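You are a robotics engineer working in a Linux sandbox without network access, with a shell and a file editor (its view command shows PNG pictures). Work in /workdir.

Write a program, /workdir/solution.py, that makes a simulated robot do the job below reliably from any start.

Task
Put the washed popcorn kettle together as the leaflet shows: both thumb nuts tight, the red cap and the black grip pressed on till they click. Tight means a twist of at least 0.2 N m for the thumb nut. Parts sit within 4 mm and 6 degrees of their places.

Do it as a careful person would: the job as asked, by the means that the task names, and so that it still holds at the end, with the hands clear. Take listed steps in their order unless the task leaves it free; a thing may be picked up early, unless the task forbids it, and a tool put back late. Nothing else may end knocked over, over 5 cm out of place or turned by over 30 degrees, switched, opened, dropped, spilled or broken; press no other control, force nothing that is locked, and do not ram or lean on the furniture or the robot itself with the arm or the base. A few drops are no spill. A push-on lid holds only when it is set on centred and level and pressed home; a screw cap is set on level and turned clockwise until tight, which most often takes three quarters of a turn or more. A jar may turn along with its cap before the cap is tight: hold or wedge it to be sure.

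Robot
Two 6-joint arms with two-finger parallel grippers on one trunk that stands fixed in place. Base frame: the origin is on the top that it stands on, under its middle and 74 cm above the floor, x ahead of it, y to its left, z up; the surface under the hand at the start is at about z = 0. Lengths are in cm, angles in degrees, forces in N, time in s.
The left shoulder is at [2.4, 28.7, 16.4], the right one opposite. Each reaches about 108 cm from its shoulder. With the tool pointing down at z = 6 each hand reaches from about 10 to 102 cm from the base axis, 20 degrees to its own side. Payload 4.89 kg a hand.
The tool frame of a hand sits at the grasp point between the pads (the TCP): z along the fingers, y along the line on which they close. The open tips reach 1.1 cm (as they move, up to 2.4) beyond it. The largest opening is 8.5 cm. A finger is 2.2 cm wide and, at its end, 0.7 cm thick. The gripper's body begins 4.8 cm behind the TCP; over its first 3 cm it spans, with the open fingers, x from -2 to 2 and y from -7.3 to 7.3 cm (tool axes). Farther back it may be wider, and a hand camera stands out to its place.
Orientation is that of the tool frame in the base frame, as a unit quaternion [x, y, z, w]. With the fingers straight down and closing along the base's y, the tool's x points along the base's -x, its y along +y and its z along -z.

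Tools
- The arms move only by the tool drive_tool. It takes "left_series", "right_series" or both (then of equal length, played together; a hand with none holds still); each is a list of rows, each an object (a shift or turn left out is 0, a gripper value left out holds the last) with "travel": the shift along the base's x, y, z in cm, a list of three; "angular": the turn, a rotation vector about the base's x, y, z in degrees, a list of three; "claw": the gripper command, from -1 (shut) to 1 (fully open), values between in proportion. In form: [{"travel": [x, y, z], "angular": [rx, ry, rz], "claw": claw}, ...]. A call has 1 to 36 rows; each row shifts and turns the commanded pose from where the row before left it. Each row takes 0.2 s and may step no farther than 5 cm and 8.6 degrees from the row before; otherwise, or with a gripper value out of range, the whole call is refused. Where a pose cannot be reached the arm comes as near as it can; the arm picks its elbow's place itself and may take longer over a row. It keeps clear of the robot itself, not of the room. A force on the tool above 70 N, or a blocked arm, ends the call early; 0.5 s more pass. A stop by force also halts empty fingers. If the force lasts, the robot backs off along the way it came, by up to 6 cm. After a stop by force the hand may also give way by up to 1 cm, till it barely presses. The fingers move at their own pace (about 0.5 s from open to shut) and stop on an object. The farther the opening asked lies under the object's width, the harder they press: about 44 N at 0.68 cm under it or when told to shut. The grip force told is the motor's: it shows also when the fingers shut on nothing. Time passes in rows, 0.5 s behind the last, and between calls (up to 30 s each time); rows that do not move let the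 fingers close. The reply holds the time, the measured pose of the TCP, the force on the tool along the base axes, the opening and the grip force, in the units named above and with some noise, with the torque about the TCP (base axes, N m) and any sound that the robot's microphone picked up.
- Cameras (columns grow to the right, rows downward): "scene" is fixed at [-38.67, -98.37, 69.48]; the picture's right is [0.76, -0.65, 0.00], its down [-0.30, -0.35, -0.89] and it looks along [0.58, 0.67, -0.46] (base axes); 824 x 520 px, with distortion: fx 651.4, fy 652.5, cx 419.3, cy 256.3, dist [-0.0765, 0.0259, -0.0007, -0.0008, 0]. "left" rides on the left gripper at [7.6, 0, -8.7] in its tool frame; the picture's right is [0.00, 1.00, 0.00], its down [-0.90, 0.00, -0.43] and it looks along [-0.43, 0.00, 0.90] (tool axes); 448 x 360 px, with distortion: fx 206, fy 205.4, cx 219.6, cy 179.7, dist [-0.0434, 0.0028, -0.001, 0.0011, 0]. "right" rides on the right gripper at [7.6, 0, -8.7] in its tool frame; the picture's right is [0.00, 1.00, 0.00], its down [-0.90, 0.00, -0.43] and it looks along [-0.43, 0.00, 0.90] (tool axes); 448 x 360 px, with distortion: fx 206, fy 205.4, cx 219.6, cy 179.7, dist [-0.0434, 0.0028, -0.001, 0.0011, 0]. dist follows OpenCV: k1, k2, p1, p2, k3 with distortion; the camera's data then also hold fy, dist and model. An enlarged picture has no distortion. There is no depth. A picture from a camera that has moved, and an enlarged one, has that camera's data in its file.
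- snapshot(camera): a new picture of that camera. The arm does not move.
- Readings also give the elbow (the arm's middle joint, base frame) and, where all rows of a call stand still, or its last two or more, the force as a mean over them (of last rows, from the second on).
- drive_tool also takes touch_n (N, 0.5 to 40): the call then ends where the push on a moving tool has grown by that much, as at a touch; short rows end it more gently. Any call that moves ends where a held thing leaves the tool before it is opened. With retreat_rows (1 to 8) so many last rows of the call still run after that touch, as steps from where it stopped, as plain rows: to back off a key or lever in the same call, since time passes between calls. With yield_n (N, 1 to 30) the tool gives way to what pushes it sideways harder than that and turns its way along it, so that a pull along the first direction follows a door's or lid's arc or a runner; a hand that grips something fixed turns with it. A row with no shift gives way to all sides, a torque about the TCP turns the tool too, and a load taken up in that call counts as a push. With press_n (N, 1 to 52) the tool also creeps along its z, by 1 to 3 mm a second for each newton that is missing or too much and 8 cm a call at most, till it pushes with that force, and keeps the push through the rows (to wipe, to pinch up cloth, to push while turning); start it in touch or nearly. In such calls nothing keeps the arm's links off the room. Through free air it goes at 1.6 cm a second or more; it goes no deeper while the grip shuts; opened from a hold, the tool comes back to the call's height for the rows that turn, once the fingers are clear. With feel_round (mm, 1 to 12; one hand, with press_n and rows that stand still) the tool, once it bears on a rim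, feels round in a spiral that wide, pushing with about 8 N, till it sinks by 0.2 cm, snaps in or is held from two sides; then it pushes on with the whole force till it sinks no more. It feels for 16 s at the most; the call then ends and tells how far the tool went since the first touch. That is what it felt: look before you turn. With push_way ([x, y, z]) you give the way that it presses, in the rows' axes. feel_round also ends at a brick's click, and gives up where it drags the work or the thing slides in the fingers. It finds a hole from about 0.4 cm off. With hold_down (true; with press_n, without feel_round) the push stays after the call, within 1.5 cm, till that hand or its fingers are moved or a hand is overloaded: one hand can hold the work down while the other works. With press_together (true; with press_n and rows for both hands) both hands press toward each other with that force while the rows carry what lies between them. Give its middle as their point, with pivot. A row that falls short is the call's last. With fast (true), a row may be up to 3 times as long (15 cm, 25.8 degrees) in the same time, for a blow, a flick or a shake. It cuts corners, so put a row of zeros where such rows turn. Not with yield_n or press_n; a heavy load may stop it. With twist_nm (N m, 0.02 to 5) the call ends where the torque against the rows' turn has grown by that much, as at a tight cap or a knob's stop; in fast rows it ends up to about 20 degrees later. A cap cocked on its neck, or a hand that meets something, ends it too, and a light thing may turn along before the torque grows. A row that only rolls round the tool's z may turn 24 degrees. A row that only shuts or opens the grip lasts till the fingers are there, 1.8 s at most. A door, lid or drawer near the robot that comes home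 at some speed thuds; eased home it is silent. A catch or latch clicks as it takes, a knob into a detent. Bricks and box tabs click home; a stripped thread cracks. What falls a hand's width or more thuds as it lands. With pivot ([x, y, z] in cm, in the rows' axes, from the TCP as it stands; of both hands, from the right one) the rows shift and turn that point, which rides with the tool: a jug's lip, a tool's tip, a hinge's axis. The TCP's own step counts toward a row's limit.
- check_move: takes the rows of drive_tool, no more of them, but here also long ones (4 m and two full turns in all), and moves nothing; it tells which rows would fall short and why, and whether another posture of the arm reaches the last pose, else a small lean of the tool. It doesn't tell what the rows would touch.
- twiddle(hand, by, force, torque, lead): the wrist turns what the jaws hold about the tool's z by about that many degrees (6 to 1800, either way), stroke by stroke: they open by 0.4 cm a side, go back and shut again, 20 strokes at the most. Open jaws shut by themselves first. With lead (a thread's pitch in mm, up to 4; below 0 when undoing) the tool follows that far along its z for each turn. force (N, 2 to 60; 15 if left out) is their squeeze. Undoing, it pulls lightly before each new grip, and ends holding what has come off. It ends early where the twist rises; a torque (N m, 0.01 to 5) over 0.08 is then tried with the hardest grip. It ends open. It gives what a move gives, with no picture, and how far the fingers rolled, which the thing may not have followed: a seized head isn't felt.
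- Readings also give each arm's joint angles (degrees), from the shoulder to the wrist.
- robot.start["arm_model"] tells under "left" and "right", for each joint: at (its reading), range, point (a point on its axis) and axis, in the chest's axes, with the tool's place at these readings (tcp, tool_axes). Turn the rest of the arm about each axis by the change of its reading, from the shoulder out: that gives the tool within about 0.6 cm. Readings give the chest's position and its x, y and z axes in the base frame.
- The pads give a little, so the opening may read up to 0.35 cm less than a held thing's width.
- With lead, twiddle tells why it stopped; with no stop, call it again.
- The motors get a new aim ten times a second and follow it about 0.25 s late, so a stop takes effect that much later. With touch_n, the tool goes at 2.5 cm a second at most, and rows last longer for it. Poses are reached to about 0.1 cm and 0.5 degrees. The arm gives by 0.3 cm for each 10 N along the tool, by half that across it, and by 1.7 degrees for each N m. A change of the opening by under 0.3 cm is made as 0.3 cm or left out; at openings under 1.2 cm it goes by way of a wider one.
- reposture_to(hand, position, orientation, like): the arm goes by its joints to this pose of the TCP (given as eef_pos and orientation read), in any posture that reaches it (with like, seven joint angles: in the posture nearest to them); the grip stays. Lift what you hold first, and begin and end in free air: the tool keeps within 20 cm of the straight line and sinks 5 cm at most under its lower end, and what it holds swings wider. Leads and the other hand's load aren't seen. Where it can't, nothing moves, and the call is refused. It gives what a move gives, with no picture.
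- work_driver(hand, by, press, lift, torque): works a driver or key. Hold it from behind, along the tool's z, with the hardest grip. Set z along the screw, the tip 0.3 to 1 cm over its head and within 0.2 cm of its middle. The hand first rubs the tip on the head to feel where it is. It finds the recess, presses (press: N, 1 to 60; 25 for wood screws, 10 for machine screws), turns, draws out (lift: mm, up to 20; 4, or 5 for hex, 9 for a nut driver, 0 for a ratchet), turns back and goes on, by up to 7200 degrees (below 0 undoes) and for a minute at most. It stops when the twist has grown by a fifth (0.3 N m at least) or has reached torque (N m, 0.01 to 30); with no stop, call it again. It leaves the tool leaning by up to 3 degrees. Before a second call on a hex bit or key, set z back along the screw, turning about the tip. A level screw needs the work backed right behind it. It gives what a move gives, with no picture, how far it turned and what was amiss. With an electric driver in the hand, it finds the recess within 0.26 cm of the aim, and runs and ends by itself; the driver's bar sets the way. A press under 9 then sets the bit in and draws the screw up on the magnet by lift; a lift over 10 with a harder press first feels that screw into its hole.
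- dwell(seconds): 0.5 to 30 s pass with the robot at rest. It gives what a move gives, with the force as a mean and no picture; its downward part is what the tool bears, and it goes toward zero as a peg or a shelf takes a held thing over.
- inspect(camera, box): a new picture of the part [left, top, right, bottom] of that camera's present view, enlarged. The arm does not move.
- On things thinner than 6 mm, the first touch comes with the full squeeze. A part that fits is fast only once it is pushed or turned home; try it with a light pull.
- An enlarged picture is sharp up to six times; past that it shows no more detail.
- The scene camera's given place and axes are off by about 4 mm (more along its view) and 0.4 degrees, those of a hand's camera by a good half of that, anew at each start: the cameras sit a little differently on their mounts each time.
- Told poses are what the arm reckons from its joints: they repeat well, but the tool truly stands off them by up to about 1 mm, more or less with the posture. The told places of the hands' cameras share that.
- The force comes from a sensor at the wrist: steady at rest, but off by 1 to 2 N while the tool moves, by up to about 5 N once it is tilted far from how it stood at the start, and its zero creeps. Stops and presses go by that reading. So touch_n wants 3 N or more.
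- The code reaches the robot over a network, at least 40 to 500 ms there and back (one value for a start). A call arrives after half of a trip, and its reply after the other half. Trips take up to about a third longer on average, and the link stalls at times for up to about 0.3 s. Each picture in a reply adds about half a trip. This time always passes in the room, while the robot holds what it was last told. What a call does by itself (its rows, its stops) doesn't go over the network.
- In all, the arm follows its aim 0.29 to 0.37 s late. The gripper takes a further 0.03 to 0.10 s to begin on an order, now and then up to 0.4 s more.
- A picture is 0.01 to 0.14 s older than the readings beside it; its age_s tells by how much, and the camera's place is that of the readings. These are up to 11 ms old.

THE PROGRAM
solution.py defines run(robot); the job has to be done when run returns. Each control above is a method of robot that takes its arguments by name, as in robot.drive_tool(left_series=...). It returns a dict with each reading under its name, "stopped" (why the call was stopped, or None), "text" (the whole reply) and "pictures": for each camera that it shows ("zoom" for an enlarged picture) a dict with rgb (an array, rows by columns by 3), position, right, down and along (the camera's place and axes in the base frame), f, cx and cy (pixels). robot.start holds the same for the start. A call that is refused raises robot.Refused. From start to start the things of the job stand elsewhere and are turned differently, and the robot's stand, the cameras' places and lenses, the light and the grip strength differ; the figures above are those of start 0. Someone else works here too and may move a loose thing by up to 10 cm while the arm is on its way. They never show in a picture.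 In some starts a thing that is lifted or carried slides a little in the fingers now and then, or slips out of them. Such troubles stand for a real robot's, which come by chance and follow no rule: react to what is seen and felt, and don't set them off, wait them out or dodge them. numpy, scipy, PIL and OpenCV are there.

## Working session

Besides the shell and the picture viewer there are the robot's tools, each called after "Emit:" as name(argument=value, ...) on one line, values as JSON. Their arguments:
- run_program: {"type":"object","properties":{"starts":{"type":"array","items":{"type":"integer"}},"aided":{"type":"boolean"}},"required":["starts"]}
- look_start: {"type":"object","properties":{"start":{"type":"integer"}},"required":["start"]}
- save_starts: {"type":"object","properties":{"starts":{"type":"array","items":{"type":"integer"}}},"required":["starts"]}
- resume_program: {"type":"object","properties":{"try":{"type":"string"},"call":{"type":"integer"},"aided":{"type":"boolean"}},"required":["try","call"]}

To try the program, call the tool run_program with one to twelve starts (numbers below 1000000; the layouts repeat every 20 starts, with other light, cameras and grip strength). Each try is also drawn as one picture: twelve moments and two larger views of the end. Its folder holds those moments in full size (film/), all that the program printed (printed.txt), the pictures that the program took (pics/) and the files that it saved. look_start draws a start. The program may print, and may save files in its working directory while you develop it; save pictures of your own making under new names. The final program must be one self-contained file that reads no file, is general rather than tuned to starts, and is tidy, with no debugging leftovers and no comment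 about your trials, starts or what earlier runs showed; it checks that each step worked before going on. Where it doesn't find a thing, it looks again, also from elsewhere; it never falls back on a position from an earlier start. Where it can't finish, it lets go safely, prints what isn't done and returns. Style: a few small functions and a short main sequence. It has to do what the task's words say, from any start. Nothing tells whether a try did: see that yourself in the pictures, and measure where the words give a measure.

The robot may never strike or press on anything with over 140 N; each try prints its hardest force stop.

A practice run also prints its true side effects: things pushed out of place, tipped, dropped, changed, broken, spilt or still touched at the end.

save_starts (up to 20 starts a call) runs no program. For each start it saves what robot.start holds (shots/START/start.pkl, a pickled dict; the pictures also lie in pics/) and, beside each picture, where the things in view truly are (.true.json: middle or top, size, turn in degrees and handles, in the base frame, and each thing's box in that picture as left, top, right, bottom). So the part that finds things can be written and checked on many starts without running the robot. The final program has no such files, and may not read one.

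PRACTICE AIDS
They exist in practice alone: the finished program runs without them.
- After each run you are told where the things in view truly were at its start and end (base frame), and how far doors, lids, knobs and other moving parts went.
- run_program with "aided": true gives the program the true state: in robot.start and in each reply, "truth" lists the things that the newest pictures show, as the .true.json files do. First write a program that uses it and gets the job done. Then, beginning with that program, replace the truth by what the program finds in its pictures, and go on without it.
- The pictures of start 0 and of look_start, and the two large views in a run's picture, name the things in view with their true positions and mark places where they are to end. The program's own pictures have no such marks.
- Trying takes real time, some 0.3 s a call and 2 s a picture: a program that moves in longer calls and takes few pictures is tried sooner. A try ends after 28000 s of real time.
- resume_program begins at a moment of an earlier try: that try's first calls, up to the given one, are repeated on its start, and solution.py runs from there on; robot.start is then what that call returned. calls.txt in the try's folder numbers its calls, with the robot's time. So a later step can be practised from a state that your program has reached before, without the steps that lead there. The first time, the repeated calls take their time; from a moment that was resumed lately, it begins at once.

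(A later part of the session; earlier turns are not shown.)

```bash
cd /workdir && sed -n 1,520p solution.py
```

```text
"""Puts the popcorn kettle together in the leaflet's order.

The hands' cameras find each thing by its colour and fit its outline to enlarged pictures. Each part is then taken,
checked in the fingers, lowered onto its seat by feel and checked there. The nuts are turned till the twist rises;
the grip and the cap are pressed till they click. The steps and the main sequence are at the end of the file.
"""
from contextlib import suppress
from dataclasses import dataclass
from itertools import chain, islice, product, tee

import cv2
import numpy as np
from numpy.linalg import inv, norm
from scipy.sparse.csgraph import dijkstra
from scipy.spatial import cKDTree
from scipy.spatial.transform import Rotation

UP = np.array([0.0, 0.0, 1.0])
SIX_WAYS = np.vstack([np.eye(3), -np.eye(3)])
STILL = (np.zeros(3), np.zeros(3))
RANDOM = np.random.default_rng()


class Trouble(Exception):
    """A step did not work out."""


class NoWay(Trouble):
    """An arm can't get somewhere; it has not moved."""


# ---------------------------------------------------------------- poses (4 x 4, cm and degrees)

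def pose(place=(0, 0, 0), turn=(0, 0, 0)):
    result = np.eye(4)
    result[:3, :3] = Rotation.from_rotvec(turn, degrees=True).as_matrix()
    result[:3, 3] = place
    return result


def flat(x=0.0, y=0.0, z=0.0, yaw=0.0):
    return pose((x, y, z), (0, 0, yaw))


def pointing(place, yaw=0.0, tilt=0.0):
    """A tool pose with the fingers down; a positive tilt raises the camera's side of the hand."""
    return flat(*place, yaw) @ pose(turn=(0, 180 + tilt, 0))


def shifted(frame, shift):
    return pose(shift) @ frame


def raised(frame, height):
    return flat(z=height) @ frame


def backed(tool, distance):
    return tool @ flat(z=-distance)


def apply(frame, points):
    return np.asarray(points, float) @ frame[:3, :3].T + frame[:3, 3]


def yaw_of(frame):
    return np.degrees(np.arctan2(frame[1, 0], frame[0, 0]))


def wrap(angle, period=360):
    return (angle + period / 2) % period - period / 2


def step_between(a, b):
    """The shift and the turn, along the base's axes, that take pose a to pose b."""
    return b[:3, 3] - a[:3, 3], Rotation.from_matrix(b[:3, :3] @ a[:3, :3].T).as_rotvec(degrees=True)


def stepped(frame, shift, turn):
    """The pose after a shift and a turn about its own origin, both along the base's axes."""
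    return pose(frame[:3, 3] + shift, turn) @ pose(-frame[:3, 3]) @ frame


def apart(a, b):
    return norm(a[:2, 3] - b[:2, 3])


# ---------------------------------------------------------------- the right arm's build (the left is its mirror image)

SHOULDER = np.array([6.0, -42.0, 16.4])
UPPER_ARM, FOREARM, OFFSET, WRIST, HAND = 42.5, 39.25, 13.4, 10.0, 24.2
JOINT_RANGE = np.array([[-170, -95, 3, -66, 7, -175], [170, 112, 165, 273, 170, 175]])
JOINT_STEP = np.array([1.5, 1.5, 2, 3, 3, 4])       # turns that move the hand by about equal amounts
FULL_OPENING = 8.52


def dot(a, b):
    return (a * b).sum(-1, keepdims=True)


def joints_for(tools):
    """The joint angles for each tool pose; NaN where the arm is too short."""
    x, z, wrist = tools[:, :3, 0], tools[:, :3, 2], tools[:, :3, 3] - HAND * tools[:, :3, 2] - SHOULDER
    with np.errstate(invalid="ignore"):
        pan = np.arctan2(wrist[:, 1:2], wrist[:, :1]) - np.arcsin(OFFSET / norm(wrist[:, :2], axis=1, keepdims=True))
        ahead = np.hstack([np.cos(pan), np.sin(pan), 0 * pan])
        dip = np.arctan2(-dot(z, ahead), -z[:, 2:])
        link = np.cos(dip) * ahead - np.sin(dip) * UP
        out, high = dot(wrist - WRIST * link, ahead), (wrist - WRIST * link)[:, 2:]
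        elbow = np.arccos((out ** 2 + high ** 2 - UPPER_ARM ** 2 - FOREARM ** 2) / (2 * UPPER_ARM * FOREARM))
        lift = np.arctan2(out, high) - np.arctan2(FOREARM * np.sin(elbow), UPPER_ARM + FOREARM * np.cos(elbow))
        swing, roll = np.arccos(dot(z, np.cross(UP, ahead))), np.arctan2(-dot(x, np.cross(z, link)), -dot(x, link))
    middle = JOINT_RANGE.mean(0)
    return wrap(np.degrees(np.hstack([pan, lift, elbow, lift + elbow - dip, swing, roll])) - middle) + middle


def in_range(joints, margin):
    return ((joints > JOINT_RANGE[0] + margin) & (joints < JOINT_RANGE[1] - margin)).all(-1)


def linkage(joints):
    """For each posture: the tool's pose, and the arm as balls (x, y, z, radius): upper arm, forearm and wrist."""
    pan, lift, elbow, bend, swing, roll = np.radians(joints).T[..., None]
    ahead = np.hstack([np.cos(pan), np.sin(pan), 0 * pan])
    side, dip = np.cross(UP, ahead), lift + elbow - bend
    a = SHOULDER + 0 * ahead
    b = a + UPPER_ARM * (np.sin(lift) * ahead + np.cos(lift) * UP)
    c = b + FOREARM * (np.sin(lift + elbow) * ahead + np.cos(lift + elbow) * UP)
    link = np.cos(dip) * ahead - np.sin(dip) * UP
    d = c + OFFSET * side + WRIST * link
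    z = np.cos(swing) * side - np.sin(swing) * (np.sin(dip) * ahead + np.cos(dip) * UP)
    x = -np.cos(roll) * link - np.sin(roll) * np.cross(z, link)
    tools = np.tile(np.eye(4), (len(joints), 1, 1))
    tools[:, :3] = np.stack([x, np.cross(z, x), z, d + HAND * z], -1)
    links = [[(a - 16 * UP, a - 14 * UP, 7.5, 2), (a - 10 * UP, a + 2 * UP, 6, 4), (a + 8 * side, a + 15.8 * side, 6, 3),
              (a + 13.8 * side, b + 13.8 * side, 5, 10)],
             [(b + 2.7 * side, b + 14.7 * side, 5.5, 3), (b + 0.7 * side, c + 0.7 * side, 4, 9)],
             [(c - 2 * side, c + 12.7 * side, 4.2, 5), (d - 12 * link, d + link, 4.2, 4), (d - 2 * z, d + 7 * z, 4.2, 3)]]
    balls = [np.concatenate([np.insert(np.linspace(p, q, n, axis=1), 3, radius, axis=2) for p, q, radius, n in group], 1)
             for group in links]
    return tools, balls


def fingertip(opening):
    """How far the fingertips reach beyond the tool point."""
    return np.sqrt(5.75 ** 2 - (opening / 2 - 0.56) ** 2) - 3.3


def hand_balls(opening):
    """The hand as balls in the tool's frame, each with the free space that it should keep."""
    half, tip = opening / 2, fingertip(opening)
    finger = [(x, half + out, tip - back, radius, 0.3) for x in (-0.6, 0.6)
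              for out, back, radius in ((0.4, 0.45, 0.5), (0.45, 1.4, 0.55), (0.6, 2.4, 0.7))]
    finger += [(0, half + 1.0, tip - 3.7, 1.4, 0.5), (0, half + 1.9, tip - 5.2, 1.5, 0.8), (0, half / 2 + 3.6, -7.5, 1.8, 1)]
    body = [(0, 0, -9, 4, 1.5), (0, 0, -13, 4, 1.5), (8.3, 0, -9.9, 2, 1.5), (5.5, 0, -11.5, 1.8, 1.5), (-4.1, 0, -10.2, 2.6, 1.5)]
    return np.vstack([finger, np.multiply(finger, (1, -1, 1, 1, 1)), body])


def gap_between(balls, others):
    """For each ball of each posture: the distance to the nearest of the other balls."""
    return (norm(balls[:, :, None, :3] - others[:, None, :, :3], axis=-1) - others[:, None, :, 3]).min(2) - balls[..., 3]


def finger_blocks(opening):
    """The corners of the blocks that the fingers fill, in the tool's frame."""
    half, tip = opening / 2, fingertip(opening)
    spans = [((-1.2, 1.2), (half - 0.08, half + 0.95), (tip - 4, tip - 0.15)),
             ((-1.45, 1.45), (half + 0.5, half + 1.7), (tip - 6, tip - 2.2)),
             ((-2.05, 2.05), (half + 0.1, half + 3.3), (-7.5, tip - 4.2)), ((-2.1, 2.1), (0, 4), (-7.5, -4.7))]
    return [np.array([(x, side * y, z) for x in xs for y in ys for z in zs]) for xs, ys, zs in spans for side in (1, -1)]


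# ---------------------------------------------------------------- pictures

WOOD, GREY, BRASS, RED = range(4)


def ramp(value, zero, one):
    return np.clip((value - zero) / (one - zero), 0, 1)


def chroma_of(rgb):
    """For each pixel: how warm its colour is (red over blue), and how much it leans to green."""
    r, g, b = np.log(cv2.GaussianBlur(rgb.astype(np.float32), (0, 0), 0.6) + 4).transpose(2, 0, 1)
    return np.dstack([r - b, 2 * g - r - b])


def wood_in(rgb):
    """The chroma of the warmer part of a picture of the table."""
    chroma = chroma_of(rgb[:len(rgb) // 2]).reshape(-1, 2)
    return np.median(chroma[chroma[:, 0] > np.percentile(chroma[:, 0], 95) - 0.25], 0)


def tints_of(chroma):
    """From the chroma less the table's: how much each pixel looks like wood, a colourless thing, brass and red plastic."""
    warmth, green = chroma[..., 0], chroma[..., 1]
    brass, red = ramp(green, 0.1, 0.24) * ramp(warmth, -0.6, -0.4), ramp(green, -0.2, -0.4)
    grey = ramp(warmth, -0.22, -0.45) * (1 - brass - red)
    return np.dstack([1 - grey - brass - red, grey, brass, red]).astype(np.float32)


def sample(image, uv):
    count = uv.size // 2
    table = np.zeros((count // 256 + 1, 256, 2), np.float32)
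    table.reshape(-1, 2)[:count] = np.clip(uv.reshape(-1, 2), -9, 9999)
    values = cv2.remap(image, table, None, cv2.INTER_LINEAR).reshape(-1, *image.shape[2:])
    return values[:count].reshape(uv.shape[:-1] + image.shape[2:])


def told_pose(camera):
    return np.vstack([np.column_stack([camera[key] for key in ("right", "down", "along", "position")]), (0, 0, 0, 1)])


class Picture:
    """A picture with its camera's pose, its edges and tints, and the part of it that nothing hides."""

    def __init__(self, data, camera, wood):
        self.data, self.pose = data, camera
        smooth = cv2.GaussianBlur(data["rgb"].astype(np.float32), (0, 0), 1.0)
        gx, gy = (cv2.Sobel(smooth, cv2.CV_32F, dx, 1 - dx, scale=1 / 8) for dx in (1, 0))
        gx, gy = (np.dstack([g.mean(2), 1.5 * (g[..., 0] - g[..., 2]), g[..., 0] - g[..., 1]]) for g in (gx, gy))
        edges = np.dstack([(gx * gx - gy * gy).sum(2), 2 * (gx * gy).sum(2), (gx * gx + gy * gy).sum(2)])
        self.edges = edges / max(np.median(edges[..., 2]), 0.2)     # in units of the grain
        self.chroma = chroma_of(data["rgb"]) - wood
        self.tints = tints_of(self.chroma)
        self.clear = np.ones(smooth.shape[:2], np.float32)

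    def hide(self, points):
        """Leave out what lies behind the hull of these points."""
        uv = self.project(points)
        uv = uv[np.abs(uv).max(1) < 2e4]
        if len(uv) > 2:
            cv2.fillConvexPoly(self.clear, cv2.convexHull(uv.astype(np.int32)), 0)

    def project(self, points, nudge=np.eye(4)):
        local = apply(inv(self.pose @ nudge), points)
        x, y = (local[..., i] / np.maximum(local[..., 2], 1e-3) for i in (0, 1))
        data = self.data
        if "dist" in data:
            k1, k2, p1, p2, k3 = data["dist"]
            r = np.minimum(x * x + y * y, 4)
            x, y = x * k + 2 * p1 * x * y + p2 * (r + 2 * x * x), y * k + p1 * (r + 2 * y * y) + 2 * p2 * x * y
        return np.stack([data["cx"] + data["f"] * x, data["cy"] + data.get("fy", data["f"]) * y], -1)

    def tint_at(self, tint, points, unseen):
        uv = self.project(points)
        shown = sample(self.clear, uv)
        return sample(self.tints, uv)[..., tint] * shown + unseen * (1 - shown)

    def pixels_per_cm(self, point):
        return self.data["f"] / max(apply(inv(self.pose), point)[2], 1.0)


# ---------------------------------------------------------------- outlines (lists of short strokes) and fitting them

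def ring(radius, z, at=(0, 0), span=(0, 360)):
    angle = np.radians(np.linspace(*span, int(np.clip(radius * 40, 36, 90)), endpoint=False))
    out = np.column_stack([np.cos(angle), np.sin(angle), 0 * angle])
    points = np.array([*at, z]) + radius * out
    return np.stack([points, points + 0.01 * np.cross(UP, out)], 1)


def line(start, end, spacing=0.15):
    start, way = np.array(start, float), np.subtract(end, start)
    points = start + np.linspace(0.08, 0.92, int(np.clip(norm(way) / spacing, 4, 40)))[:, None] * way
    return np.stack([points, points + 0.01 * way / norm(way)], 1)


def loop(corners, spacing=0.15):
    return np.vstack([line(a, b, spacing) for a, b in zip(corners, np.roll(corners, 1, 0))])


def turned(eye, profile, at=(0, 0)):
    """The outline, seen from the eye, of a round thing whose profile (radius, height) runs out, up and back in."""
    profile, sight = np.array(profile, float), eye[:2] - at
    faces = np.diff(profile, axis=0)[:, ::-1] * (1, -1)
    faces /= norm(faces, axis=1, keepdims=True)
    strokes = [np.zeros((0, 2, 3))]
    for i, (radius, z) in enumerate(profile):
        beside = faces[max(i - 1, 0):i + 1]
        sharp = beside[0] @ beside[1] < 0.85 if len(beside) == 2 else beside[0, 0] == 0
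        if radius and sharp:
            rim = ring(radius, z, at)
            across = (rim[:, 0, :2] - at) @ sight / radius - radius
            strokes.append(rim[(beside[:, :1] * across + beside[:, 1:] * (eye[2] - z) > 0.1 * norm(eye - (*at, z))).any(0)])
    for (out, up), low, high in zip(faces, profile, profile[1:]):
        graze = (low[0] - up / max(out, 1e-6) * (eye[2] - low[1])) / max(norm(sight), 1e-6)
        if abs(graze) < 0.95 and high[1] - low[1] > 0.3 and norm(sight) > 0.15 * abs(eye[2] - high[1]):
            for angle in np.arctan2(sight[1], sight[0]) + np.arccos(graze) * np.array([1, -1]):
                strokes.append(line(*[(at[0] + r * np.cos(angle), at[1] + r * np.sin(angle), z) for r, z in (low, high)]))
    return np.vstack(strokes)


class Trace:
    """The strokes of an outline that one picture shows, with their normals in the picture."""

    def __init__(self, picture, outline, frame):
        strokes = np.vstack(outline(apply(inv(frame), picture.pose[:3, 3])))
        uv = picture.project(apply(frame, strokes))
        shown = sample(picture.clear, uv[:, 0]) > 0.99
        along = uv[shown, 1] - uv[shown, 0]
        self.picture, self.points, self.uv, self.share = picture, strokes[shown, 0], uv[shown, 0], shown.mean()
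        self.normal = along[:, ::-1] * [1, -1] / np.maximum(norm(along, axis=1, keepdims=True), 1e-9)
        self.scale = picture.pixels_per_cm(apply(frame, self.points.mean(0))) if shown.any() else 1.0

    def offset(self, frame, nudge=np.eye(4)):
        return ((self.picture.project(apply(frame, self.points), nudge) - self.uv) * self.normal).sum(1)

    def across(self, edges, uv):
        """How much more the colour changes across each stroke than along it, at that stroke's row of pixels."""
        edges, (nx, ny) = sample(edges, uv), self.normal.T[..., None]
        return np.maximum((nx * nx - ny * ny) * edges[..., 0] + 2 * nx * ny * edges[..., 1], 0)

    def nearest_edges(self, blur):
        """For each stroke: how far along its normal (pixels) the picture has an edge, and how surely."""
        steps = np.arange(-np.ceil(3 * blur) - 1, np.ceil(3 * blur) + 2)
        strength = np.sqrt(self.across(self.picture.edges, self.uv[:, None] + steps[:, None] * self.normal[:, None]))
        before, here, after = strength[:, :-2], strength[:, 1:-1], strength[:, 2:]
        peak = (here > before) & (here >= after)
        where = steps[1:-1] + peak * 0.5 * (after - before) / np.maximum(2 * here - before - after, 1e-6)
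        weight = peak * here ** 4 / (here ** 4 + 36) * np.exp(-0.5 * (where / blur) ** 2)
        return (weight ** 2 * where).sum(1) / ((weight ** 2).sum(1) + 1e-9), weight.max(1)


def slide(outline, picture, frames, reach, step, axes=((1, 0, 0), (0, 1, 0))):
    """Of these poses, each shifted within reach along two axes, the one that lays the outline best on the edges."""
    marks = np.arange(-reach, reach + step / 2, step)
    shifts = np.stack(np.meshgrid(marks, marks), -1).reshape(-1, 2) @ np.array(axes, float)
    traces = [Trace(picture, outline, frame) for frame in frames]
    edges = cv2.GaussianBlur(picture.edges / (picture.edges[..., 2:] + 8), (0, 0), max(0.35 * step * traces[0].scale, 0.3))
    support = np.array([trace.across(edges, picture.project(apply(frame, trace.points)[:, None] + shifts)).sum(0)
                        / (len(trace.points) + 20) for frame, trace in zip(frames, traces)])
    frame, shift = np.unravel_index(support.argmax(), support.shape)
    return shifted(frames[frame], shifts[shift])


def lens_change(values):
    """A camera's correction: three shifts, three turns and a change of focal length in per cent."""
    return pose(values[:3], values[3:6]) @ np.diag([1, 1, 1 + values[6] / 100, 1])


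def fit(outline, pictures, frame, play, blurs=(0.12, 0.06, 0.025), camera_play=np.zeros(7)):
    """Move a pose, within its play (three shifts, three turns), till its outline lies on the pictures' edges.

    With camera_play the pictures' camera is corrected too. Returns the pose and the share of the outline found.
    """
    play = np.concatenate([play, camera_play]).astype(float)
    free = np.flatnonzero(play)
    moved, found = np.zeros(13), 0.0
    for blur in np.repeat(blurs, 3):
        traces = [trace for trace in (Trace(picture, outline, frame) for picture in pictures) if len(trace.points) > 3]
        if not traces:
            return frame, 0.0
        matrix, target, sure = np.diag(play[free] ** -2), -moved[free] * play[free] ** -2, []
        nudges = [(stepped(frame, p[:3], p[3:6]), lens_change(p[6:])) for p in np.eye(13)[free] * 0.01]
        for trace in traces:
            width = max(blur * trace.scale, 1.2)
            where, weight = trace.nearest_edges(width)
            slope = np.column_stack([trace.offset(*nudged) / 0.01 for nudged in nudges])
            matrix += (slope.T * weight) @ slope / (2 * width) ** 2
            target += (slope.T * weight) @ where / (2 * width) ** 2
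            sure.append(weight)
        step = np.zeros(13)
        step[free] = np.linalg.solve(matrix, target)
        moved += step
        frame = stepped(frame, step[:3], step[3:6])
        for picture in pictures:
            picture.pose = picture.pose @ lens_change(step[6:])
        found = np.mean(np.concatenate(sure) > 0.3)
    return frame, found


# ---------------------------------------------------------------- the parts (frames: on the axis, at the foot, z up)

def drum(radius, low, high, at=(0, 0)):
    """Points on an upright cylinder's wall."""
    return np.vstack([ring(radius, z, at)[::1 if radius > 3 else 3, 0] for z in np.linspace(low, high, int(high - low) + 2)])


def block(low, high, step=0.8):
    return np.stack(np.meshgrid(*[np.linspace(a, b, int((b - a) / step) + 2) for a, b in zip(low, high)]), -1).reshape(-1, 3)


def oblong(x, y, z):
    return [(x, y, z), (x, -y, z), (-x, -y, z), (-x, y, z)]


def post(eye, radius, top, length, at=(0, 0)):
    return np.vstack([ring(radius - 0.11, top, at), turned(eye, [(radius, top - length), (radius, top - 0.15)], at)])


def sight_radius(strokes, eye, height):
    """How far from the axis the line of sight to each stroke passes this height."""
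    points = strokes[:, 0]
    return norm((points + (eye - points) * ((height - points[:, 2:]) / (eye[2] - points[:, 2:])))[:, :2], axis=1)


def within_wall(strokes, eye, radius, rim):
    return strokes[sight_radius(strokes, eye, rim) < radius]


def shell_marks(eye):
    """The rings on the shell's floor and its three posts."""
    floor = np.vstack([ring(radius + side, 2.21) for radius in (2.35, 4.35, 6.35) for side in (-0.125, 0.125)])
    return [within_wall(floor, eye, 8.1, 7), post(eye, 0.4, PEG_TOP, 1.8, PEG), *[post(eye, 0.3, STUD_TOP, 2.5, at) for at in STUDS]]


def shell_outline(eye):
    ears = [line((x, 8.5 * side, 9), (x, 11.4 * side, 9), 0.07) for x in (-1.2, 1.2) for side in (1, -1)]
    return [*shell_marks(eye), *ears, *[line((-8.8, y, 6.5), (-14, y, 6.5), 0.07) for y in (-1.1, 1.1)]]


def leaflet_outline(eye):
    return [apply(BOARD, strokes) for strokes in (line((0, -21, 0), (0, 21, 0)), *[line((0, y, 0), (0, y, 18)) for y in (-21, 21)])]


def pot_outline(eye):
    return [ring(8.0, 8.2), ring(7.7, 8.2), within_wall(post(eye, 0.4, 2.6, 1.8), eye, 7.6, 8.2)]


def stirrer_outline(eye):
    frames = [pose((0, 0, 0.33), (0, 0, yaw)) @ pose(turn=(0, 90, 0)) for yaw in (0, 90, 180, 270)]
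    end = line((0, -0.12, 6.86), (0, 0.12, 6.86), 0.015)
    rods = np.vstack([apply(frame, [*turned(apply(inv(frame), eye), [(0.12, 1.2), (0.12, 6.86)]), *end]) for frame in frames])
    sights = np.linspace(rods[:, 0], eye, 60)
    behind_shaft = ((norm(sights[..., :2], axis=2) < 0.5) & (sights[..., 2] < 12.5)).any(0)
    return [turned(eye, [(0.4, 3.6), (0.4, 9.7)]), turned(eye, [(0.9, 0.7), (0.9, 3.0), (0.4, 3.2)]), rods[~behind_shaft]]


def shaft_outline(eye):
    """The square top of the stirrer's shaft."""
    corners = np.array(oblong(0.28, 0.28, 12.45))
    seen = [corner for corner in corners if (corner[:2] * (eye - corner)[:2] > 0).any()]
    return [loop(corners, 0.04), loop(oblong(0.16, 0.16, 12.6), 0.04), *[line(corner, corner - 1.1 * UP) for corner in seen]]


def bar_outline(eye):
    return [loop(oblong(1.5, 11.8, 0.5)), ring(0.47, 0.5), *[ring(0.36, 0.5, at) for at in STUDS]]


def lid_outline(eye):
    return [ring(8.2, 0.85, span=(-77, 78)), *[line((x, -7.9, 1.45), (x, 7.9, 1.45)) for x in (1.62, 1.84)],
            turned(eye, [(1.0, 1.6), (1.08, 2.65), (0.8, 3), (0, 3)], KNOB)]


def gear_outline(eye):
    face, mouth = (0.92, 1.6) if eye[2] > 0.46 else (0, 0)
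    teeth = [apply(flat(yaw=15 * tooth + yaw), (radius, 0, face))
             for tooth in range(24) for radius, yaw in ((2.24, 0), (2.61, 3.5), (2.61, 11.5))]
    hub = [turned(eye, [(1.1, 0.92), (1.1, 1.6), (0, 1.6)])] if face else []
    return [loop(teeth, 1)[::2], *hub, loop(oblong(0.3, 0.3, mouth), 0.03)]


def nut_outline(eye):
    boss = turned(eye, [(0.35, 0), (0.68, 0), (0.68, 0.58)])
    shown = (eye[2] < 0.58) | (sight_radius(boss, eye, 0.58) > 1.4)
    return [turned(eye, [(0, 0.58), (1.275, 0.58), (1.275, 1.5), (0.35, 1.5)]), boss[shown]]


def lathed(*profile):
    return lambda eye: [turned(eye, profile)]


def grasps(width, low, tilts=range(-45, 46, 15), yaws=range(0, 360, 15), at=(0, 0), depth=0.0, reach=0.8):
    """Tool poses in a part's frame, with the pads on either side of an upright axis and down to the height low.

    With a depth the fingertips go that far past the axis; else a tilted pad's low corner is brought nearer to it by reach.
    """
    result = []
    for tilt in tilts:
        lean = np.sin(np.radians(tilt))
        aside = 0 if depth else reach * lean
        height = low + (depth * np.cos(np.radians(tilt)) if depth else (1.1 - abs(aside)) * abs(lean))
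        result += [pointing((*at, height), yaw, tilt) @ flat(aside, 0, depth - fingertip(width)) for yaw in yaws]
    return np.array(result)


def all_round(width, low, height, tilts=range(-45, 61, 15)):
    """Grasps of a small round part from above and from below, with those by which it can be laid on its side and stood up."""
    slanted = grasps(width, 0.12, [tilt for tilt in tilts if abs(tilt) == 45], reach=min(width - 1.8, 0.8))
    upper = np.vstack([grasps(width, low, tilts), slanted])
    return np.vstack([upper, lying(height, 180) @ upper, grasps(width, 1.25, (90, -90), depth=min(width / 2 - 0.3, 1.2))])


def lying(height, angle=90):
    return pose((0, 0, height), (0, -angle, 0))


@dataclass(eq=False)
class Kind:
    name: str
    outline: object                 # its strokes as seen from an eye, in its own frame
    pieces: list                    # points on its surface, for each convex piece of it
    level: float = 0.0              # the height at which its shape shows from above
    period: int = 0                 # it looks the same after this turn (0: it is round)
    width: float = 0.0              # between the pads
    grasps: np.ndarray = None
    tint: int = GREY
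    rests: tuple = (np.eye(4),)     # the ways in which it can lie on a level top, from the usual one to the worst
    snags: tuple = ()               # the ways in which it can hang on an edge, just above its seat
    sway: float = 180.0             # how far it may be turned from facing the robot
    contrast: float = 0.5           # how far its tint must stand out from what is round it, to be worth a close look
    sure: float = 0.5               # the share of its outline that a close look must find
    shown: float = 0.5              # the share of its outline that a look should have in view

    def __post_init__(self):
        self.cloud = np.vstack(self.pieces)
        self.size = np.ptp(self.cloud, axis=0).max()


@dataclass(eq=False)
class Thing:
    kind: Kind
    pose: np.ndarray = None         # None while it is not found
    home: np.ndarray = None         # where it last lay on the table


STUDS, STUD_TOP, PEG, PEG_TOP, KNOB = ((0, 10.4), (0, -10.4)), 12.32, (-13.0, 0), 9.03, (4.8, 0)
NUT_HOME, PITCH = 11.1, 0.1         # the height of the crossbar's top, and the studs' thread
```

```bash
cd /workdir && sed -n 520,1020p solution.py
```

```text
NUT_HOME, PITCH = 11.1, 0.1         # the height of the crossbar's top, and the studs' thread
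STAND = np.vstack([drum(4.5, 0, 8), block((-12, -2.8, 8.5), (7, 2.8, 10.5)),
                   apply(pose((0, 0, 10), (0, -13, 0)), drum(3.2, 0, 88)[::7])])
BOARD = pose((-9.65, 0, 0), (0, 25, 0))
SHELL = Kind("shell", shell_outline,
             [drum(8.8, 0, 7), block((-14.3, -1.2, 5.7), (-8.5, 1.2, 6.5)), drum(0.4, 6.5, PEG_TOP, PEG),
              *[block((-1.2, y - 1.7, 6.5), (1.2, y + 1.7, 9)) for y in (-10, 10)],
              *[drum(0.3, 9, STUD_TOP, at) for at in STUDS]], 7, 360)
LEAFLET = Kind("leaflet", leaflet_outline, [apply(BOARD, block((0, -21, 0), (0, 21, 29.2), 1.2))], 0, 360, sway=30, shown=1)
REST = Kind("wooden rest", None,
            [block((-0.5, -7, 0), (0.5, 7, 0.5)), *[block((-3.5, y - 0.5, 0), (3.5, y + 0.5, 1.4)) for y in (-7, 7)]])
STUD = Kind("stud", lambda eye: [post(eye, 0.3, STUD_TOP, 1.1)], [drum(0.3, 11.2, STUD_TOP)], sure=0.7)
HANDLE_PEG = Kind("peg", lambda eye: [post(eye, 0.4, PEG_TOP, 1.8)], [drum(0.4, 7.2, PEG_TOP)], sure=0.7)
SHAFT = Kind("shaft", shaft_outline, [drum(0.4, 11.5, 12.6)], period=90, sure=0.7)
POT = Kind("inner pot", pot_outline, [drum(8, 0, 8.2)], 8.2, 0, 0.3,
           np.vstack([flat(yaw=yaw) @ grasps(0.3, 6, (0,), (90, -90), (7.85, 0), 1) for yaw in range(0, 360, 15)]), contrast=0.25)
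STIRRER = Kind("stirrer", stirrer_outline,
               [drum(0.4, 0, 12.5)[::5], *[block((-x, -y, 0.3), (x, y, 0.3), 0.4) for x, y in ((6.8, 0), (0, 6.8))]],
               0.3, 90, 0.8, grasps(0.8, 7.6, depth=1.2))
SPACER = Kind("spacer", lathed((0.35, 0.04), (0.9, 0.04), (0.9, 1.55), (0.35, 1.55)), [drum(0.9, 0, 1.6)],
              1, 0, 1.8, all_round(1.8, 0.25, 1.6), GREY, (np.eye(4), lying(0.9)))
BAR = Kind("crossbar", bar_outline, [block((-1.5, -11.8, 0), (1.5, 11.8, 0.5))], 0.5, 180, 3.0,
           np.vstack([grasps(3, -0.5, (-20, 0, 20), (90, -90), depth=0.75),
                      *[grasps(3, 0.1, (-20, 0, 20), (90, -90), (0, y)) for y in (0, 5, -5)]]),
           GREY, (flat(z=1.4), np.eye(4)))
NUT = Kind("thumb nut", nut_outline, [drum(0.68, 0, 0), drum(1.28, 0.58, 1.5)], 1, 0, 2.6, all_round(2.6, 0.4, 1.5),
           BRASS, (np.eye(4), lying(0.47, 43), lying(1.28), lying(1.5, 180)))
LID = Kind("half lid", lid_outline,
           [np.vstack([ring(8.2, 0.7, span=(-78, 80))[::2, 0], block((1.7, -7.9, 0.6), (1.7, 7.9, 1.4))]), drum(1.1, 1, 3, KNOB)],
           0.9, 360, 2.15, grasps(2.15, 1.5, at=KNOB), snags=(lying(0.87, -6.2), lying(-0.17, 6.2), flat(z=0.7)))
BUSH = Kind("shaft bush", lathed((0.46, 0.04), (0.89, 0.04), (0.89, 1.36), (0.46, 1.36)), [drum(0.9, 0, 1.4)],
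            0.7, 0, 1.8, all_round(1.8, 0.25, 1.4), BRASS, (np.eye(4), lying(0.9)))
GEAR = Kind("drive gear", gear_outline, [drum(2.6, 0, 0.9), drum(1.1, 1, 1.6)], 0.7, 90, 5.1,
            all_round(5.1, 0.1, 0.92, range(-15, 61, 15)), GREY, (np.eye(4), lying(2.6), lying(1.6, 180)))
GRIP = Kind("black grip", lathed((0.45, 0), (1.06, 0), (1.09, 2.35), (1.38, 5), (1.28, 6.6), (0.78, 7), (0, 7)), [drum(1.3, 0, 7)],
            4, 0, 2.75, grasps(2.75, 4.7, (*range(-90, -15, 15), *range(90, 140, 15)), (-15, 0, 15, 165, 180, 195), depth=0.45),
            GREY, (lying(1.08, 86.4), flat(yaw=180) @ lying(1.08, 86.4)))
CAP = Kind("red cap", lathed((0.4, 0), (1, 0), (1, 1.51), (0.8, 1.7), (0, 1.7)), [drum(1, 0, 1.7)],
           0.9, 0, 2.0, all_round(2, 0.3, 1.7), RED, (np.eye(4), lying(1), lying(1.7, 180)))


# ---------------------------------------------------------------- finding things in a picture

TABLE = ((-6, -76), (76, 66))       # the part of the top that is searched
LEVEL = (0.2, 0.2, 0, 0, 0, 3)      # the play of a resting thing's pose
FREE = (0.3, 0.3, 0.3, 3, 3, 3)     # and that of a held or leaning one


def middle_of(kind, frame):
    points = apply(frame, kind.cloud)
    return (points.min(0) + points.max(0)) / 2


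def lowest(kind, frame):
    return apply(frame, kind.cloud)[:, 2].min()


def centred(kind, rest):
    return shifted(rest, -middle_of(kind, rest) * (1, 1, 0))


def turns_freely(kind, frame):
    """Whether a turn about the vertical leaves the thing as it is."""
    return not kind.period and abs(frame[2, 2]) > 0.99


def grid(area, step):
    return np.stack(np.meshgrid(*[np.arange(*span, step) for span in np.transpose(area)], 0, indexing="ij"), -1)[:, :, 0]


def stencil(shape, whole, step):
    """A filter that gives the mean within a level shape, less the mean on the free table just round it."""
    size, band = int(np.abs(whole).max() / step) + 7, 1.4 / step
    within = np.zeros((2 * size + 1, 2 * size + 1), np.float32)
    shrink = 1 - np.minimum(0.3 / np.maximum(norm(shape, axis=1, keepdims=True), 0.1), 1)
    for share in (1, 0.8, 0.6, 0.4):
        within[tuple(np.round(shape * shrink * share / step + size).astype(int).T)] = 1
    hulls = [cv2.convexHull(np.round(points[:, ::-1] / step + size).astype(np.int32)) for points in (shape, whole)]
    near, away = [cv2.distanceTransform(cv2.fillConvexPoly(np.ones(within.shape, np.uint8), hull, 0), cv2.DIST_L2, 5) for hull in hulls]
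    around = (away > 0.4 * band) & (near <= band)
    return within / within.sum() - around / around.sum(dtype=np.float32)


def guesses(kind, picture):
    """Spots on the table (level poses) where the picture has the kind's tint in its shape, best first."""
    rest = centred(kind, kind.rests[0])
    points, level = apply(rest, kind.cloud), apply(rest, (0, 0, kind.level))[2]
    size = norm(points[:, :2], axis=1).max()
    step = np.clip(size / 25, 0.25, 0.7)
    places = grid(TABLE, step)
    tinted = picture.tint_at(kind.tint, places + level * UP, 0.4)
    sway = 0.5 if turns_freely(kind, rest) else min(kind.sway, (kind.period or 360) / 2)
    yaws = np.arange(-sway, sway, np.clip(np.degrees(2.5 * step / size), 5, 20))
    shapes = [apply(flat(yaw=yaw), points)[:, :2] for yaw in yaws]
    near_level = np.abs(points[:, 2] - level) < 2.2
    scores = np.array([cv2.filter2D(tinted, -1, stencil(shape[near_level], shape, step)) for shape in shapes])
    yaws, scores = yaws[scores.argmax(0)], scores.max(0)
    while scores.max() > kind.contrast:
        spot = np.unravel_index(scores.argmax(), scores.shape)
        yield flat(*places[spot], yaws[spot])
        scores[norm(places - places[spot], axis=2) < size + 0.5] = 0


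def refine(kind, picture, frame, reach, sway):
    """Fit a resting thing's pose within this reach and sway; also tells what share of its outline is seen."""
    middle = middle_of(kind, frame)
    size = norm(apply(frame, kind.cloud)[:, :2] - middle[:2], axis=1).max()
    step = max(1.5 / picture.pixels_per_cm(middle), reach / 14)
    turn = 1e-6 if turns_freely(kind, frame) else 12 if size > 3 else min(sway, (kind.period or 360) / 2)
    turns = np.arange(0, turn, min(np.degrees(2 * step / size), 3 if kind.period else 8))
    starts = [flat(*middle, yaw) @ pose(-middle) @ frame for yaw in np.unique([turns, -turns])]
    rough = slide(kind.outline, picture, starts, reach, step)
    frame, found = fit(kind.outline, [picture], rough, (0.3, 0.3, 0, 0, 0, 6), np.geomspace(min(step, size / 10), 0.025, 3))
    return frame, found * min(Trace(picture, kind.outline, frame).share / kind.shown, 1)


def identify(kind, picture, spot, reach, expected=()):
    """In which of its ways a thing lies at about this spot: its pose, and the share of its outline that is seen."""
    fits = [refine(kind, picture, frame, reach, 45) for frame in expected]
    if len(kind.rests) > len(fits):
        fits += [refine(kind, picture, spot @ centred(kind, rest), reach, 180) for rest in kind.rests]
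    evidence = [(found - 0.5) * len(Trace(picture, kind.outline, frame).points) for frame, found in fits]
    return fits[np.argmax([1.2 * evidence[0], *evidence[1:]])]


def is_aslant(kind, picture, frame):
    """Whether a thing's outline fits the picture clearly better if it may rise and tilt from this pose."""
    frame, found = fit(kind.outline, [picture], frame, LEVEL)
    tilted, share = fit(kind.outline, [picture], frame, FREE)
    rise = (apply(tilted, kind.cloud) - apply(frame, kind.cloud))[:, 2].max()
    return share > max(found * (1.12 if rise > 0.38 else 1.45), 0.5)


def is_snagged(kind, picture, frame):
    """Whether a thing's outline fits the picture better as it would hang on an edge than flat on its seat."""
    seated, *snagged = [refine(kind, picture, frame @ way, 0.5, 3)[1] for way in (np.eye(4), *kind.snags)]
    return any(share > seated + 0.03 for share in snagged)


def table_edge(picture):
    """How far the table's warm colour reaches to the left."""
    places = grid(((10, 35), (50, 80)), 0.5)
    warmth = np.median(sample(picture.chroma, picture.project(places))[..., 0], 0)
    return places[0, np.gradient(warmth).argmin(), 1]


# ---------------------------------------------------------------- free space

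class Space:
    """The free space of an arm at some opening, with a load (points in the tool's frame) and its partner at some pose."""

    def __init__(self, arm, opening, partner_tool, ignore=(), load=()):
        self.arm, room, partner = arm, arm.room, arm.partner
        things = [thing for thing in room.things if thing.pose is not None and thing is not arm.part and thing not in ignore]
        self.obstacles = cKDTree(np.vstack([STAND] + [apply(thing.pose, thing.kind.cloud) for thing in things]))
        self.partner = np.concatenate(partner.balls(partner.joints([partner_tool]), hand_balls(FULL_OPENING)), 1)
        self.hand = np.vstack([hand_balls(opening), *[(*point, 0.1, 3.5) for point in load]])

    def gaps(self, joints):
        """For each posture the free space round each ball of the arm, and how much of it each ball should have."""
        upper, fore, wrist, hand = self.arm.balls(joints, self.hand)
        balls = np.concatenate([upper[:, 6:], fore, wrist, hand], 1)
        x, y, z, radius = balls.transpose(2, 0, 1)
        nearest = self.obstacles.query(balls[..., :3], distance_upper_bound=10)[0]
        free = np.min([nearest, z + 0.4, self.arm.room.wall - y, np.maximum(TABLE[1][0] - x, z - 25)], 0) - radius
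        outer, own = wrist.shape[1] + len(self.hand), len(self.hand)
        need = np.concatenate([np.full(free.shape[1] - own, 2.5), self.hand[:, 4]])
        upper[:, :2, 3] -= 1.5      # the robot keeps its distance from itself, but less from an arm's own foot
        inner = gap_between(balls, self.partner)
        inner[:, -outer:] = np.minimum(inner[:, -outer:], gap_between(balls[:, -outer:], upper))
        inner[:, -own:] = np.minimum(inner[:, -own:], gap_between(hand, fore) + 1.5)
        return np.minimum(free, need + (inner - 5.2) * np.where(inner > 5.2, 1, need / 4)), need


def strain(arm, stages, opening, ignore=()):
    """For each of a set of tool poses, given at several stages: a cost of crowding and awkwardness; inf if it won't do."""
    joints = np.array([arm.joints(tools) for tools in stages])
    space, cost = Space(arm, opening, arm.partner.park, ignore), np.full(joints.shape[1], np.inf)
    fine = in_range(joints, 5).all(0)
    crowding = np.max([1 - np.divide(*space.gaps(stage[fine])).min(1) for stage in joints], 0).clip(0)
    off_middle = np.abs(joints[0, fine] - JOINT_RANGE.mean(0)) / np.ptp(JOINT_RANGE, axis=0) * 2
    cost[fine] = np.where(crowding < 0.85, crowding, np.inf) + 0.1 * (off_middle ** 4).sum(1) + 0.004 * np.abs(joints[0, fine, 0])
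    return cost + lean(stages[0])


def lean(tools):
    return 0.4 * np.arccos(np.clip(-tools[:, 2, 2], -1, 1)) ** 2


def leg(a, b):
    """Postures on the straight line from a to b, close enough together to be checked."""
    return np.linspace(a, b, int(np.abs((b - a) / JOINT_STEP).max()) + 2)


def ways(arm, goal, caution):
    """Ways to the goal as lists of tool poses, shortest first; only near their ends may they be as tight as those are."""
    cloud = arm.part.kind.cloud if arm.part else ()
    space = Space(arm, arm.opening, arm.partner.tool, load=apply(arm.hold, cloud[::len(cloud) // 50 + 1]) if arm.part else ())
    ends = np.array([arm.aim, goal])
    beside = [shifted(end, apply(flat(yaw=yaw), (by, 0, by))) for end in ends for yaw in range(0, 360, 60) for by in (5, 12)]
    above = [lift(end, by) for end in ends for lift in (raised, backed) for by in (4, 8, 14, 22)]
    stops = arm.joints([*ends, arm.park, *above, *beside])
    if np.isnan(stops[0]).any() or not in_range(stops[1], 1):
        return
    at_ends, need = space.gaps(stops[:2])

    def is_free(joints):
        tools = arm.tools(joints)
        away = norm(tools[:, None, :3, 3] - ends[:, :3, 3], axis=2, keepdims=True)
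        allowed = np.minimum((at_ends - 0.2 + 0.1 * caution * away).min(1), caution * np.maximum(need, 2))
        return (space.gaps(joints)[0] >= allowed).all(1) & (tools[:, 2, 3] > ends[:, 2, 3].min() - 4)

    stops = np.vstack([stops[:2], stops[2:][in_range(stops[2:], 4)]])
    mixes = np.einsum("ijk,ijl->ik", RANDOM.choice(stops, (400, 2)), RANDOM.dirichlet((0.5, 0.5), 400)[..., None])
    stops = np.vstack([stops, np.clip(mixes + RANDOM.normal(0, 9 * JOINT_STEP, (400, 6)), *(JOINT_RANGE + [[10], [-10]]))])
    stops = np.vstack([stops[:2], stops[2:][is_free(stops[2:])]])
    lengths, checked = norm((stops[:, None] - stops) / JOINT_STEP, axis=2) + 5, set()
    while len(checked) < 500:
        total, before = dijkstra(lengths, indices=1, return_predecessors=True)
        if np.isinf(total[0]):
            return
        legs = [(0, before[0])]
        while legs[-1][1] != 1:
            legs.append((legs[-1][1], before[legs[-1][1]]))
        for i, j in sorted(set(legs) - checked):
            checked.add((i, j))
            if not is_free(leg(stops[i], stops[j])).all():
                lengths[i, j] = lengths[j, i] = np.inf
                break
        else:
            yield [*arm.tools(np.vstack([leg(stops[i], stops[j])[::-2][::-1] for i, j in legs])[:-1]), goal]
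            lengths[tuple(np.transpose(legs)[::-1])] += 100


# ---------------------------------------------------------------- an arm

HOVER = 7.0                         # how far a hand stays back to look before it goes in
PARKS = {"right": pointing((38, -62, 46)), "left": pointing((42, 36, 46), -20)}


class Arm:
    """One arm with its readings, its load and its camera."""

    def __init__(self, room, side):
        self.room, self.side, self.park = room, side, PARKS[side]
        self.mirror = np.diag([1, -1 if side == "left" else 1, 1, 1])
        self.bias = np.eye(4)       # correction of the arm's told poses
        self.mount = np.eye(4)      # correction of its camera's place in the hand
        self.wood = np.zeros(2)     # the table's chroma in its last wide picture
        self.part = None            # the thing in the hand
        self.hold = None            # its pose in the tool's frame
        self.seen = None            # the same, as the camera alone would have it
        self.read(room.robot.start)
        self.aim, self.lens = self.tool, room.robot.start["pictures"][side]
        self.lens_mount = inv(self.tool) @ told_pose(self.lens)

    @property
    def partner(self):
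        return next(arm for arm in self.room.arms if arm is not self)

    @property
    def parked(self):
        return norm(step_between(self.tool, self.park)[0]) < 2

    def joints(self, tools):
        return joints_for(self.mirror @ np.array(tools) @ self.mirror)

    def tools(self, joints):
        return self.mirror @ linkage(joints)[0] @ self.mirror

    def balls(self, joints, hand):
        """Upper arm, forearm, wrist and hand as balls in the base frame."""
        tools, links = linkage(joints)
        tools = self.mirror @ tools @ self.mirror
        places = hand[:, :3] @ tools[:, :3, :3].transpose(0, 2, 1) + tools[:, None, :3, 3]
        return [link @ self.mirror for link in links] + [np.insert(places, 3, hand[:, 3], axis=2)]

    def read(self, reply):
        place, turn = reply[f"{self.side}_eef_pos"], Rotation.from_quat(reply[f"{self.side}_orientation"])
        self.tool, self.opening = self.bias @ pose(place, turn.as_rotvec(degrees=True)), reply[f"{self.side}_width"]
        self.room.heard += reply.get("heard") or ""
        self.stopped = reply["stopped"]
        return self.stopped

    def series(self, steps):
        rows = [{"travel": list(map(float, shift)), "angular": list(map(float, turn))} for shift, turn in steps]
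        return {f"{self.side}_series": rows}

    def drive(self, steps, **options):
        """Play rows, each a shift and a turn; tells why they were stopped, if they were."""
        return self.read(self.room.robot.drive_tool(**self.series(steps), **options))

    def move(self, *stops, pace=4.5, **options):
        """Go in straight lines through these tool poses, at so many cm a row; tells whether it got there."""
        steps = []
        for a, b in zip((self.aim,) + stops, stops):
            shift, turn = step_between(a, b)
            count = int(np.ceil(max(norm(shift) / pace, norm(turn) / 8.4, 0.01)))
            steps += [(shift / count, turn / count)] * count
        stopped = any(self.drive(steps[first:first + 36], **options) for first in range(0, len(steps), 36))
        arrived = not stopped and norm(step_between(self.tool, stops[-1])[0]) < 1.5
        self.aim = stops[-1] if arrived else self.tool
        return arrived

    def settle(self, goal):
        """Go to a near pose and take out what the arm is still off by."""
        self.move(goal, goal, pace=1.5)
        for _ in range(3):
            shift, turn = step_between(self.tool, goal)
            if norm(shift) > 1 or (norm(shift) < 0.05 and norm(turn) < 0.6):
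                break
            self.drive([(shift, turn * (0.6 < norm(turn) < 5)), STILL])

    def back_off(self, pace=1.5):
        """Draw back along the fingers; in free air the measured pose is the aimed one again."""
        self.aim = self.tool
        self.move(backed(self.aim, HOVER), backed(self.aim, HOVER), pace=pace)
        self.aim = self.tool

    def can_reach(self, *stops):
        rows = self.series(map(step_between, (self.aim,) + stops, stops))
        return "every row is in reach" in self.room.robot.check_move(**rows)["text"]

    def travel(self, goal, *then):
        """Go to the goal clear of everything, and only if the arm could go on from there through the further poses."""
        if goal is not self.park and not self.partner.parked:
            self.partner.travel(self.partner.park)
        for way in chain(islice(ways(self, goal, 1), 3), islice(ways(self, goal, 0.5), 1)):
            if self.can_reach(*way[:-1:len(way) // 28 + 1], goal, *then):
                if not self.move(*way):
                    raise Trouble(f"the {self.side} arm did not get there: {self.stopped or 'it fell short'}")
                return
        raise NoWay(f"the {self.side} arm has no free way")

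    def jaws(self, opening):
        claw = float(np.clip(2 * opening / FULL_OPENING - 1, -1, 1))
        self.read(self.room.robot.drive_tool(**{f"{self.side}_series": [{"claw": claw}]}))

    def in_view(self, points):
        """Where the camera has these points (pixels, without distortion) and how far off."""
        seen = apply(inv(self.tool @ self.lens_mount @ self.mount), points)
        return self.lens["f"] * seen[:, :2] / np.maximum(seen[:, 2:], 1) + (self.lens["cx"], self.lens["cy"]), seen[:, 2]

    def picture(self, around=None):
        """A picture from the hand's camera: the whole view, or enlarged round these points."""
        if around is None:
            data = self.room.robot.snapshot(camera=self.side)["pictures"][self.side]
            self.wood = wood_in(data["rgb"])
        else:
            uv, size = self.in_view(around)[0], np.array(self.lens["rgb"].shape[1::-1])
            half = size / 2 * np.clip(1.1 * (np.ptp(uv, axis=0) / size).max(), 1 / 6, 1)
            middle = np.clip((uv.min(0) + uv.max(0)) / 2, half, size - half)
            box = [int(round(edge)) for edge in (*(middle - half), *(middle + half))]
            data = self.room.robot.inspect(camera=self.side, box=box)["pictures"]["zoom"]
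        picture = Picture(data, self.bias @ told_pose(data) @ self.mount, self.wood)
        for corners in finger_blocks(self.opening):
            picture.hide(apply(self.tool, corners))
        return picture


class Room:
    """The robot and what it knows of its table."""

    def __init__(self, robot):
        self.robot, self.things, self.heard = robot, [], ""
        self.wall = 57.0            # as near as it can be to the left arm, till it is seen
        self.arms = [Arm(self, side) for side in ("right", "left")]

    def expect(self, *kinds):
        self.things += [Thing(kind) for kind in kinds]
        return self.things[-len(kinds):]


# ---------------------------------------------------------------- going to things and looking at them

OVERVIEWS = [("right", pointing((56, -42, 40), 0, 25)), ("right", pointing((42, -16, 36), 0, 25)),
             ("left", pointing((56, 14, 36), 0, 25)), ("left", pointing((44, 36, 38), 0, 25)),
             ("left", pointing((38, 28, 24), 0, 50)), ("right", pointing((38, -28, 24), 0, 50)),
             ("left", pointing((67, 14, 33), 0, 25)), ("left", pointing((68, 32, 34), 0, 25)),
             ("left", pointing((42, 16, 36), 0, 25)), ("left", pointing((30, 0, 26), 0, 45)),
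             ("right", pointing((36, -8, 26), 25, 50)), ("right", pointing((40, -48, 28), 0, 35)),
             ("right", pointing((30, -66, 28), -30, 50)), ("right", pointing((50, -20, 32), 90, 25)),
             ("right", pointing((66, -62, 36), 0, 25))]


def choices(room, tools, opening, ignore=(), extra=0, usable=lambda arm, tool: True):
    """Arms with one of these tool poses that they are free to go into and out of; best first, and no two alike."""
    stages = [tools, backed(tools, HOVER / 2), backed(tools, HOVER), raised(tools, 2)]
    costs = np.array([strain(arm, stages, opening, ignore) + extra + 0.1 * arm.parked for arm in room.arms])
    while np.isfinite(costs).any():
        side, index = np.unravel_index(costs.argmin(), costs.shape)
        costs[side, index] = np.inf
        if usable(room.arms[side], tools[index]):
            turns = Rotation.from_matrix(tools[:, :3, :3] @ tools[index, :3, :3].T).magnitude()
            costs[side] += np.where(turns > np.radians(28), 0.1, np.inf)
            yield room.arms[side], tools[index]


def visits(options, opening):
    """Go to hover before each of these options (an arm, a tool pose, ...) that there is a way to; first those with leeway."""
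    for leeway, these in zip((0.7, 0), tee(islice(options, 12))):
        for option in these:
            arm, tool = option[:2]
            with suppress(NoWay):
                if abs(arm.opening - opening) > 0.3:
                    arm.jaws(opening)
                arm.travel(backed(tool, HOVER), *[shifted(tool, leeway * way) for way in SIX_WAYS])
                yield option


def approach(options, opening):
    for visit in visits(options, opening):
        return visit
    raise Trouble("no hand gets to it")


def widened(frame, points, margin):
    return np.vstack([apply(frame, points) + margin * way for way in SIX_WAYS])


def on_table(thing):
    return lowest(thing.kind, thing.pose) < 1.8


def look_closely(arm, thing):
    """Correct a resting thing's pose from an enlarged picture; gives that picture if the thing was there."""
    kind, picture = thing.kind, arm.picture(widened(thing.pose, thing.kind.cloud, 1))
    if on_table(thing):
        frame, found = identify(kind, picture, flat(*middle_of(kind, thing.pose)[:2], 0, yaw_of(thing.pose)), 0.8, [thing.pose])
    else:
        frame, found = refine(kind, picture, thing.pose, 0.8, 45)
    if found <= kind.sure and not (kind.width > 2 and found > 0.35 and is_aslant(kind, picture, frame)):
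        return None
    thing.pose = frame
    return picture


def vantages(room, thing):
    """Arms with a close view of a thing: first those that have one already, then each time from a further side."""
    middle, top = middle_of(thing.kind, thing.pose), apply(thing.pose, thing.kind.cloud)[:, 2].max()
    for arm in room.arms:
        (uv,), (depth,) = arm.in_view([middle])
        if 8 < depth < 28 and (np.abs(uv - (220, 130)) < (150, 100)).all():
            yield arm
    tools = np.array([pointing((*middle[:2], top + 4), yaw, 10) for yaw in range(0, 360, 30)])
    yield from (arm for arm, _ in islice(visits(choices(room, tools, 6), 6), 3))


def sight(room, thing):
    """Look closely at a thing till it is seen; gives the picture that shows it, if any."""
    return next(filter(None, (look_closely(arm, thing) for arm in vantages(room, thing))), None)


def unclaimed(room, picture):
    """The picture without the robot's feet and the things that are known already."""
    for radius, at in ((4.5, (0, 0)), (7, SHOULDER[:2]), (7, SHOULDER[:2] * (1, -1))):
        picture.hide(drum(radius, 0, 12, at))
    for thing in room.things:
        for piece in thing.kind.pieces if thing.pose is not None and thing.kind.outline else ():
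            picture.hide(widened(thing.pose, piece, 0.2))
    return picture


def spot(arm, picture, thing, sure):
    """Seek a thing in a wide picture, and make sure of it and of how it lies in an enlarged one; more so from far off."""
    kind = thing.kind
    for guess in islice(guesses(kind, unclaimed(arm.room, picture)), 3):
        enlarged = unclaimed(arm.room, arm.picture(widened(guess @ centred(kind, kind.rests[0]), kind.cloud, 2)))
        frame, found = identify(kind, enlarged, guess, max(1.2, np.ptp(kind.cloud) / 6.5))
        if found > sure + np.clip(0.01 * (norm((frame - enlarged.pose)[:3, 3]) - 60), 0, 0.15):
            thing.pose = thing.home = frame
            return


def find(room, things, views=OVERVIEWS):
    """Look over the table from one view after another till all these things are found; later rounds are less strict."""
    for sure, (side, tool) in product((0.65, 0.55, 0.45), views):
        with suppress(NoWay):
            arm = next(arm for arm in room.arms if arm.side == side)
            arm.jaws(FULL_OPENING)
            arm.travel(tool)
            picture = arm.picture()
            for thing in things:
                if thing.pose is None:
                    spot(arm, picture, thing, sure)
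        if all(thing.pose is not None for thing in things):
            return
    raise Trouble("not found: " + ", ".join(thing.kind.name for thing in things if thing.pose is None))


def calibrate(arm, shell):
    """Correct a hand's camera from views all round the empty shell; gives the shell's pose as this arm has it."""
    spots = [drum(6.6, 2, 2)] + [block((-1.5,) * 3, (1.5,) * 3, 9) + at for at in ((*STUDS[0], 11.5), (*STUDS[1], 11.5), (*PEG, 8))]
    pictures = []
    for yaw in (0, 90, -90, 180):
        with suppress(NoWay):
            arm.travel(pointing((*shell.pose[:2, 3], 17), yaw))
            pictures += [arm.picture(apply(shell.pose, points)) for points in spots]
    if len(pictures) < 3 * len(spots):
        raise Trouble(f"the {arm.side} arm can't go round the shell")
    before = pictures[0].pose
```

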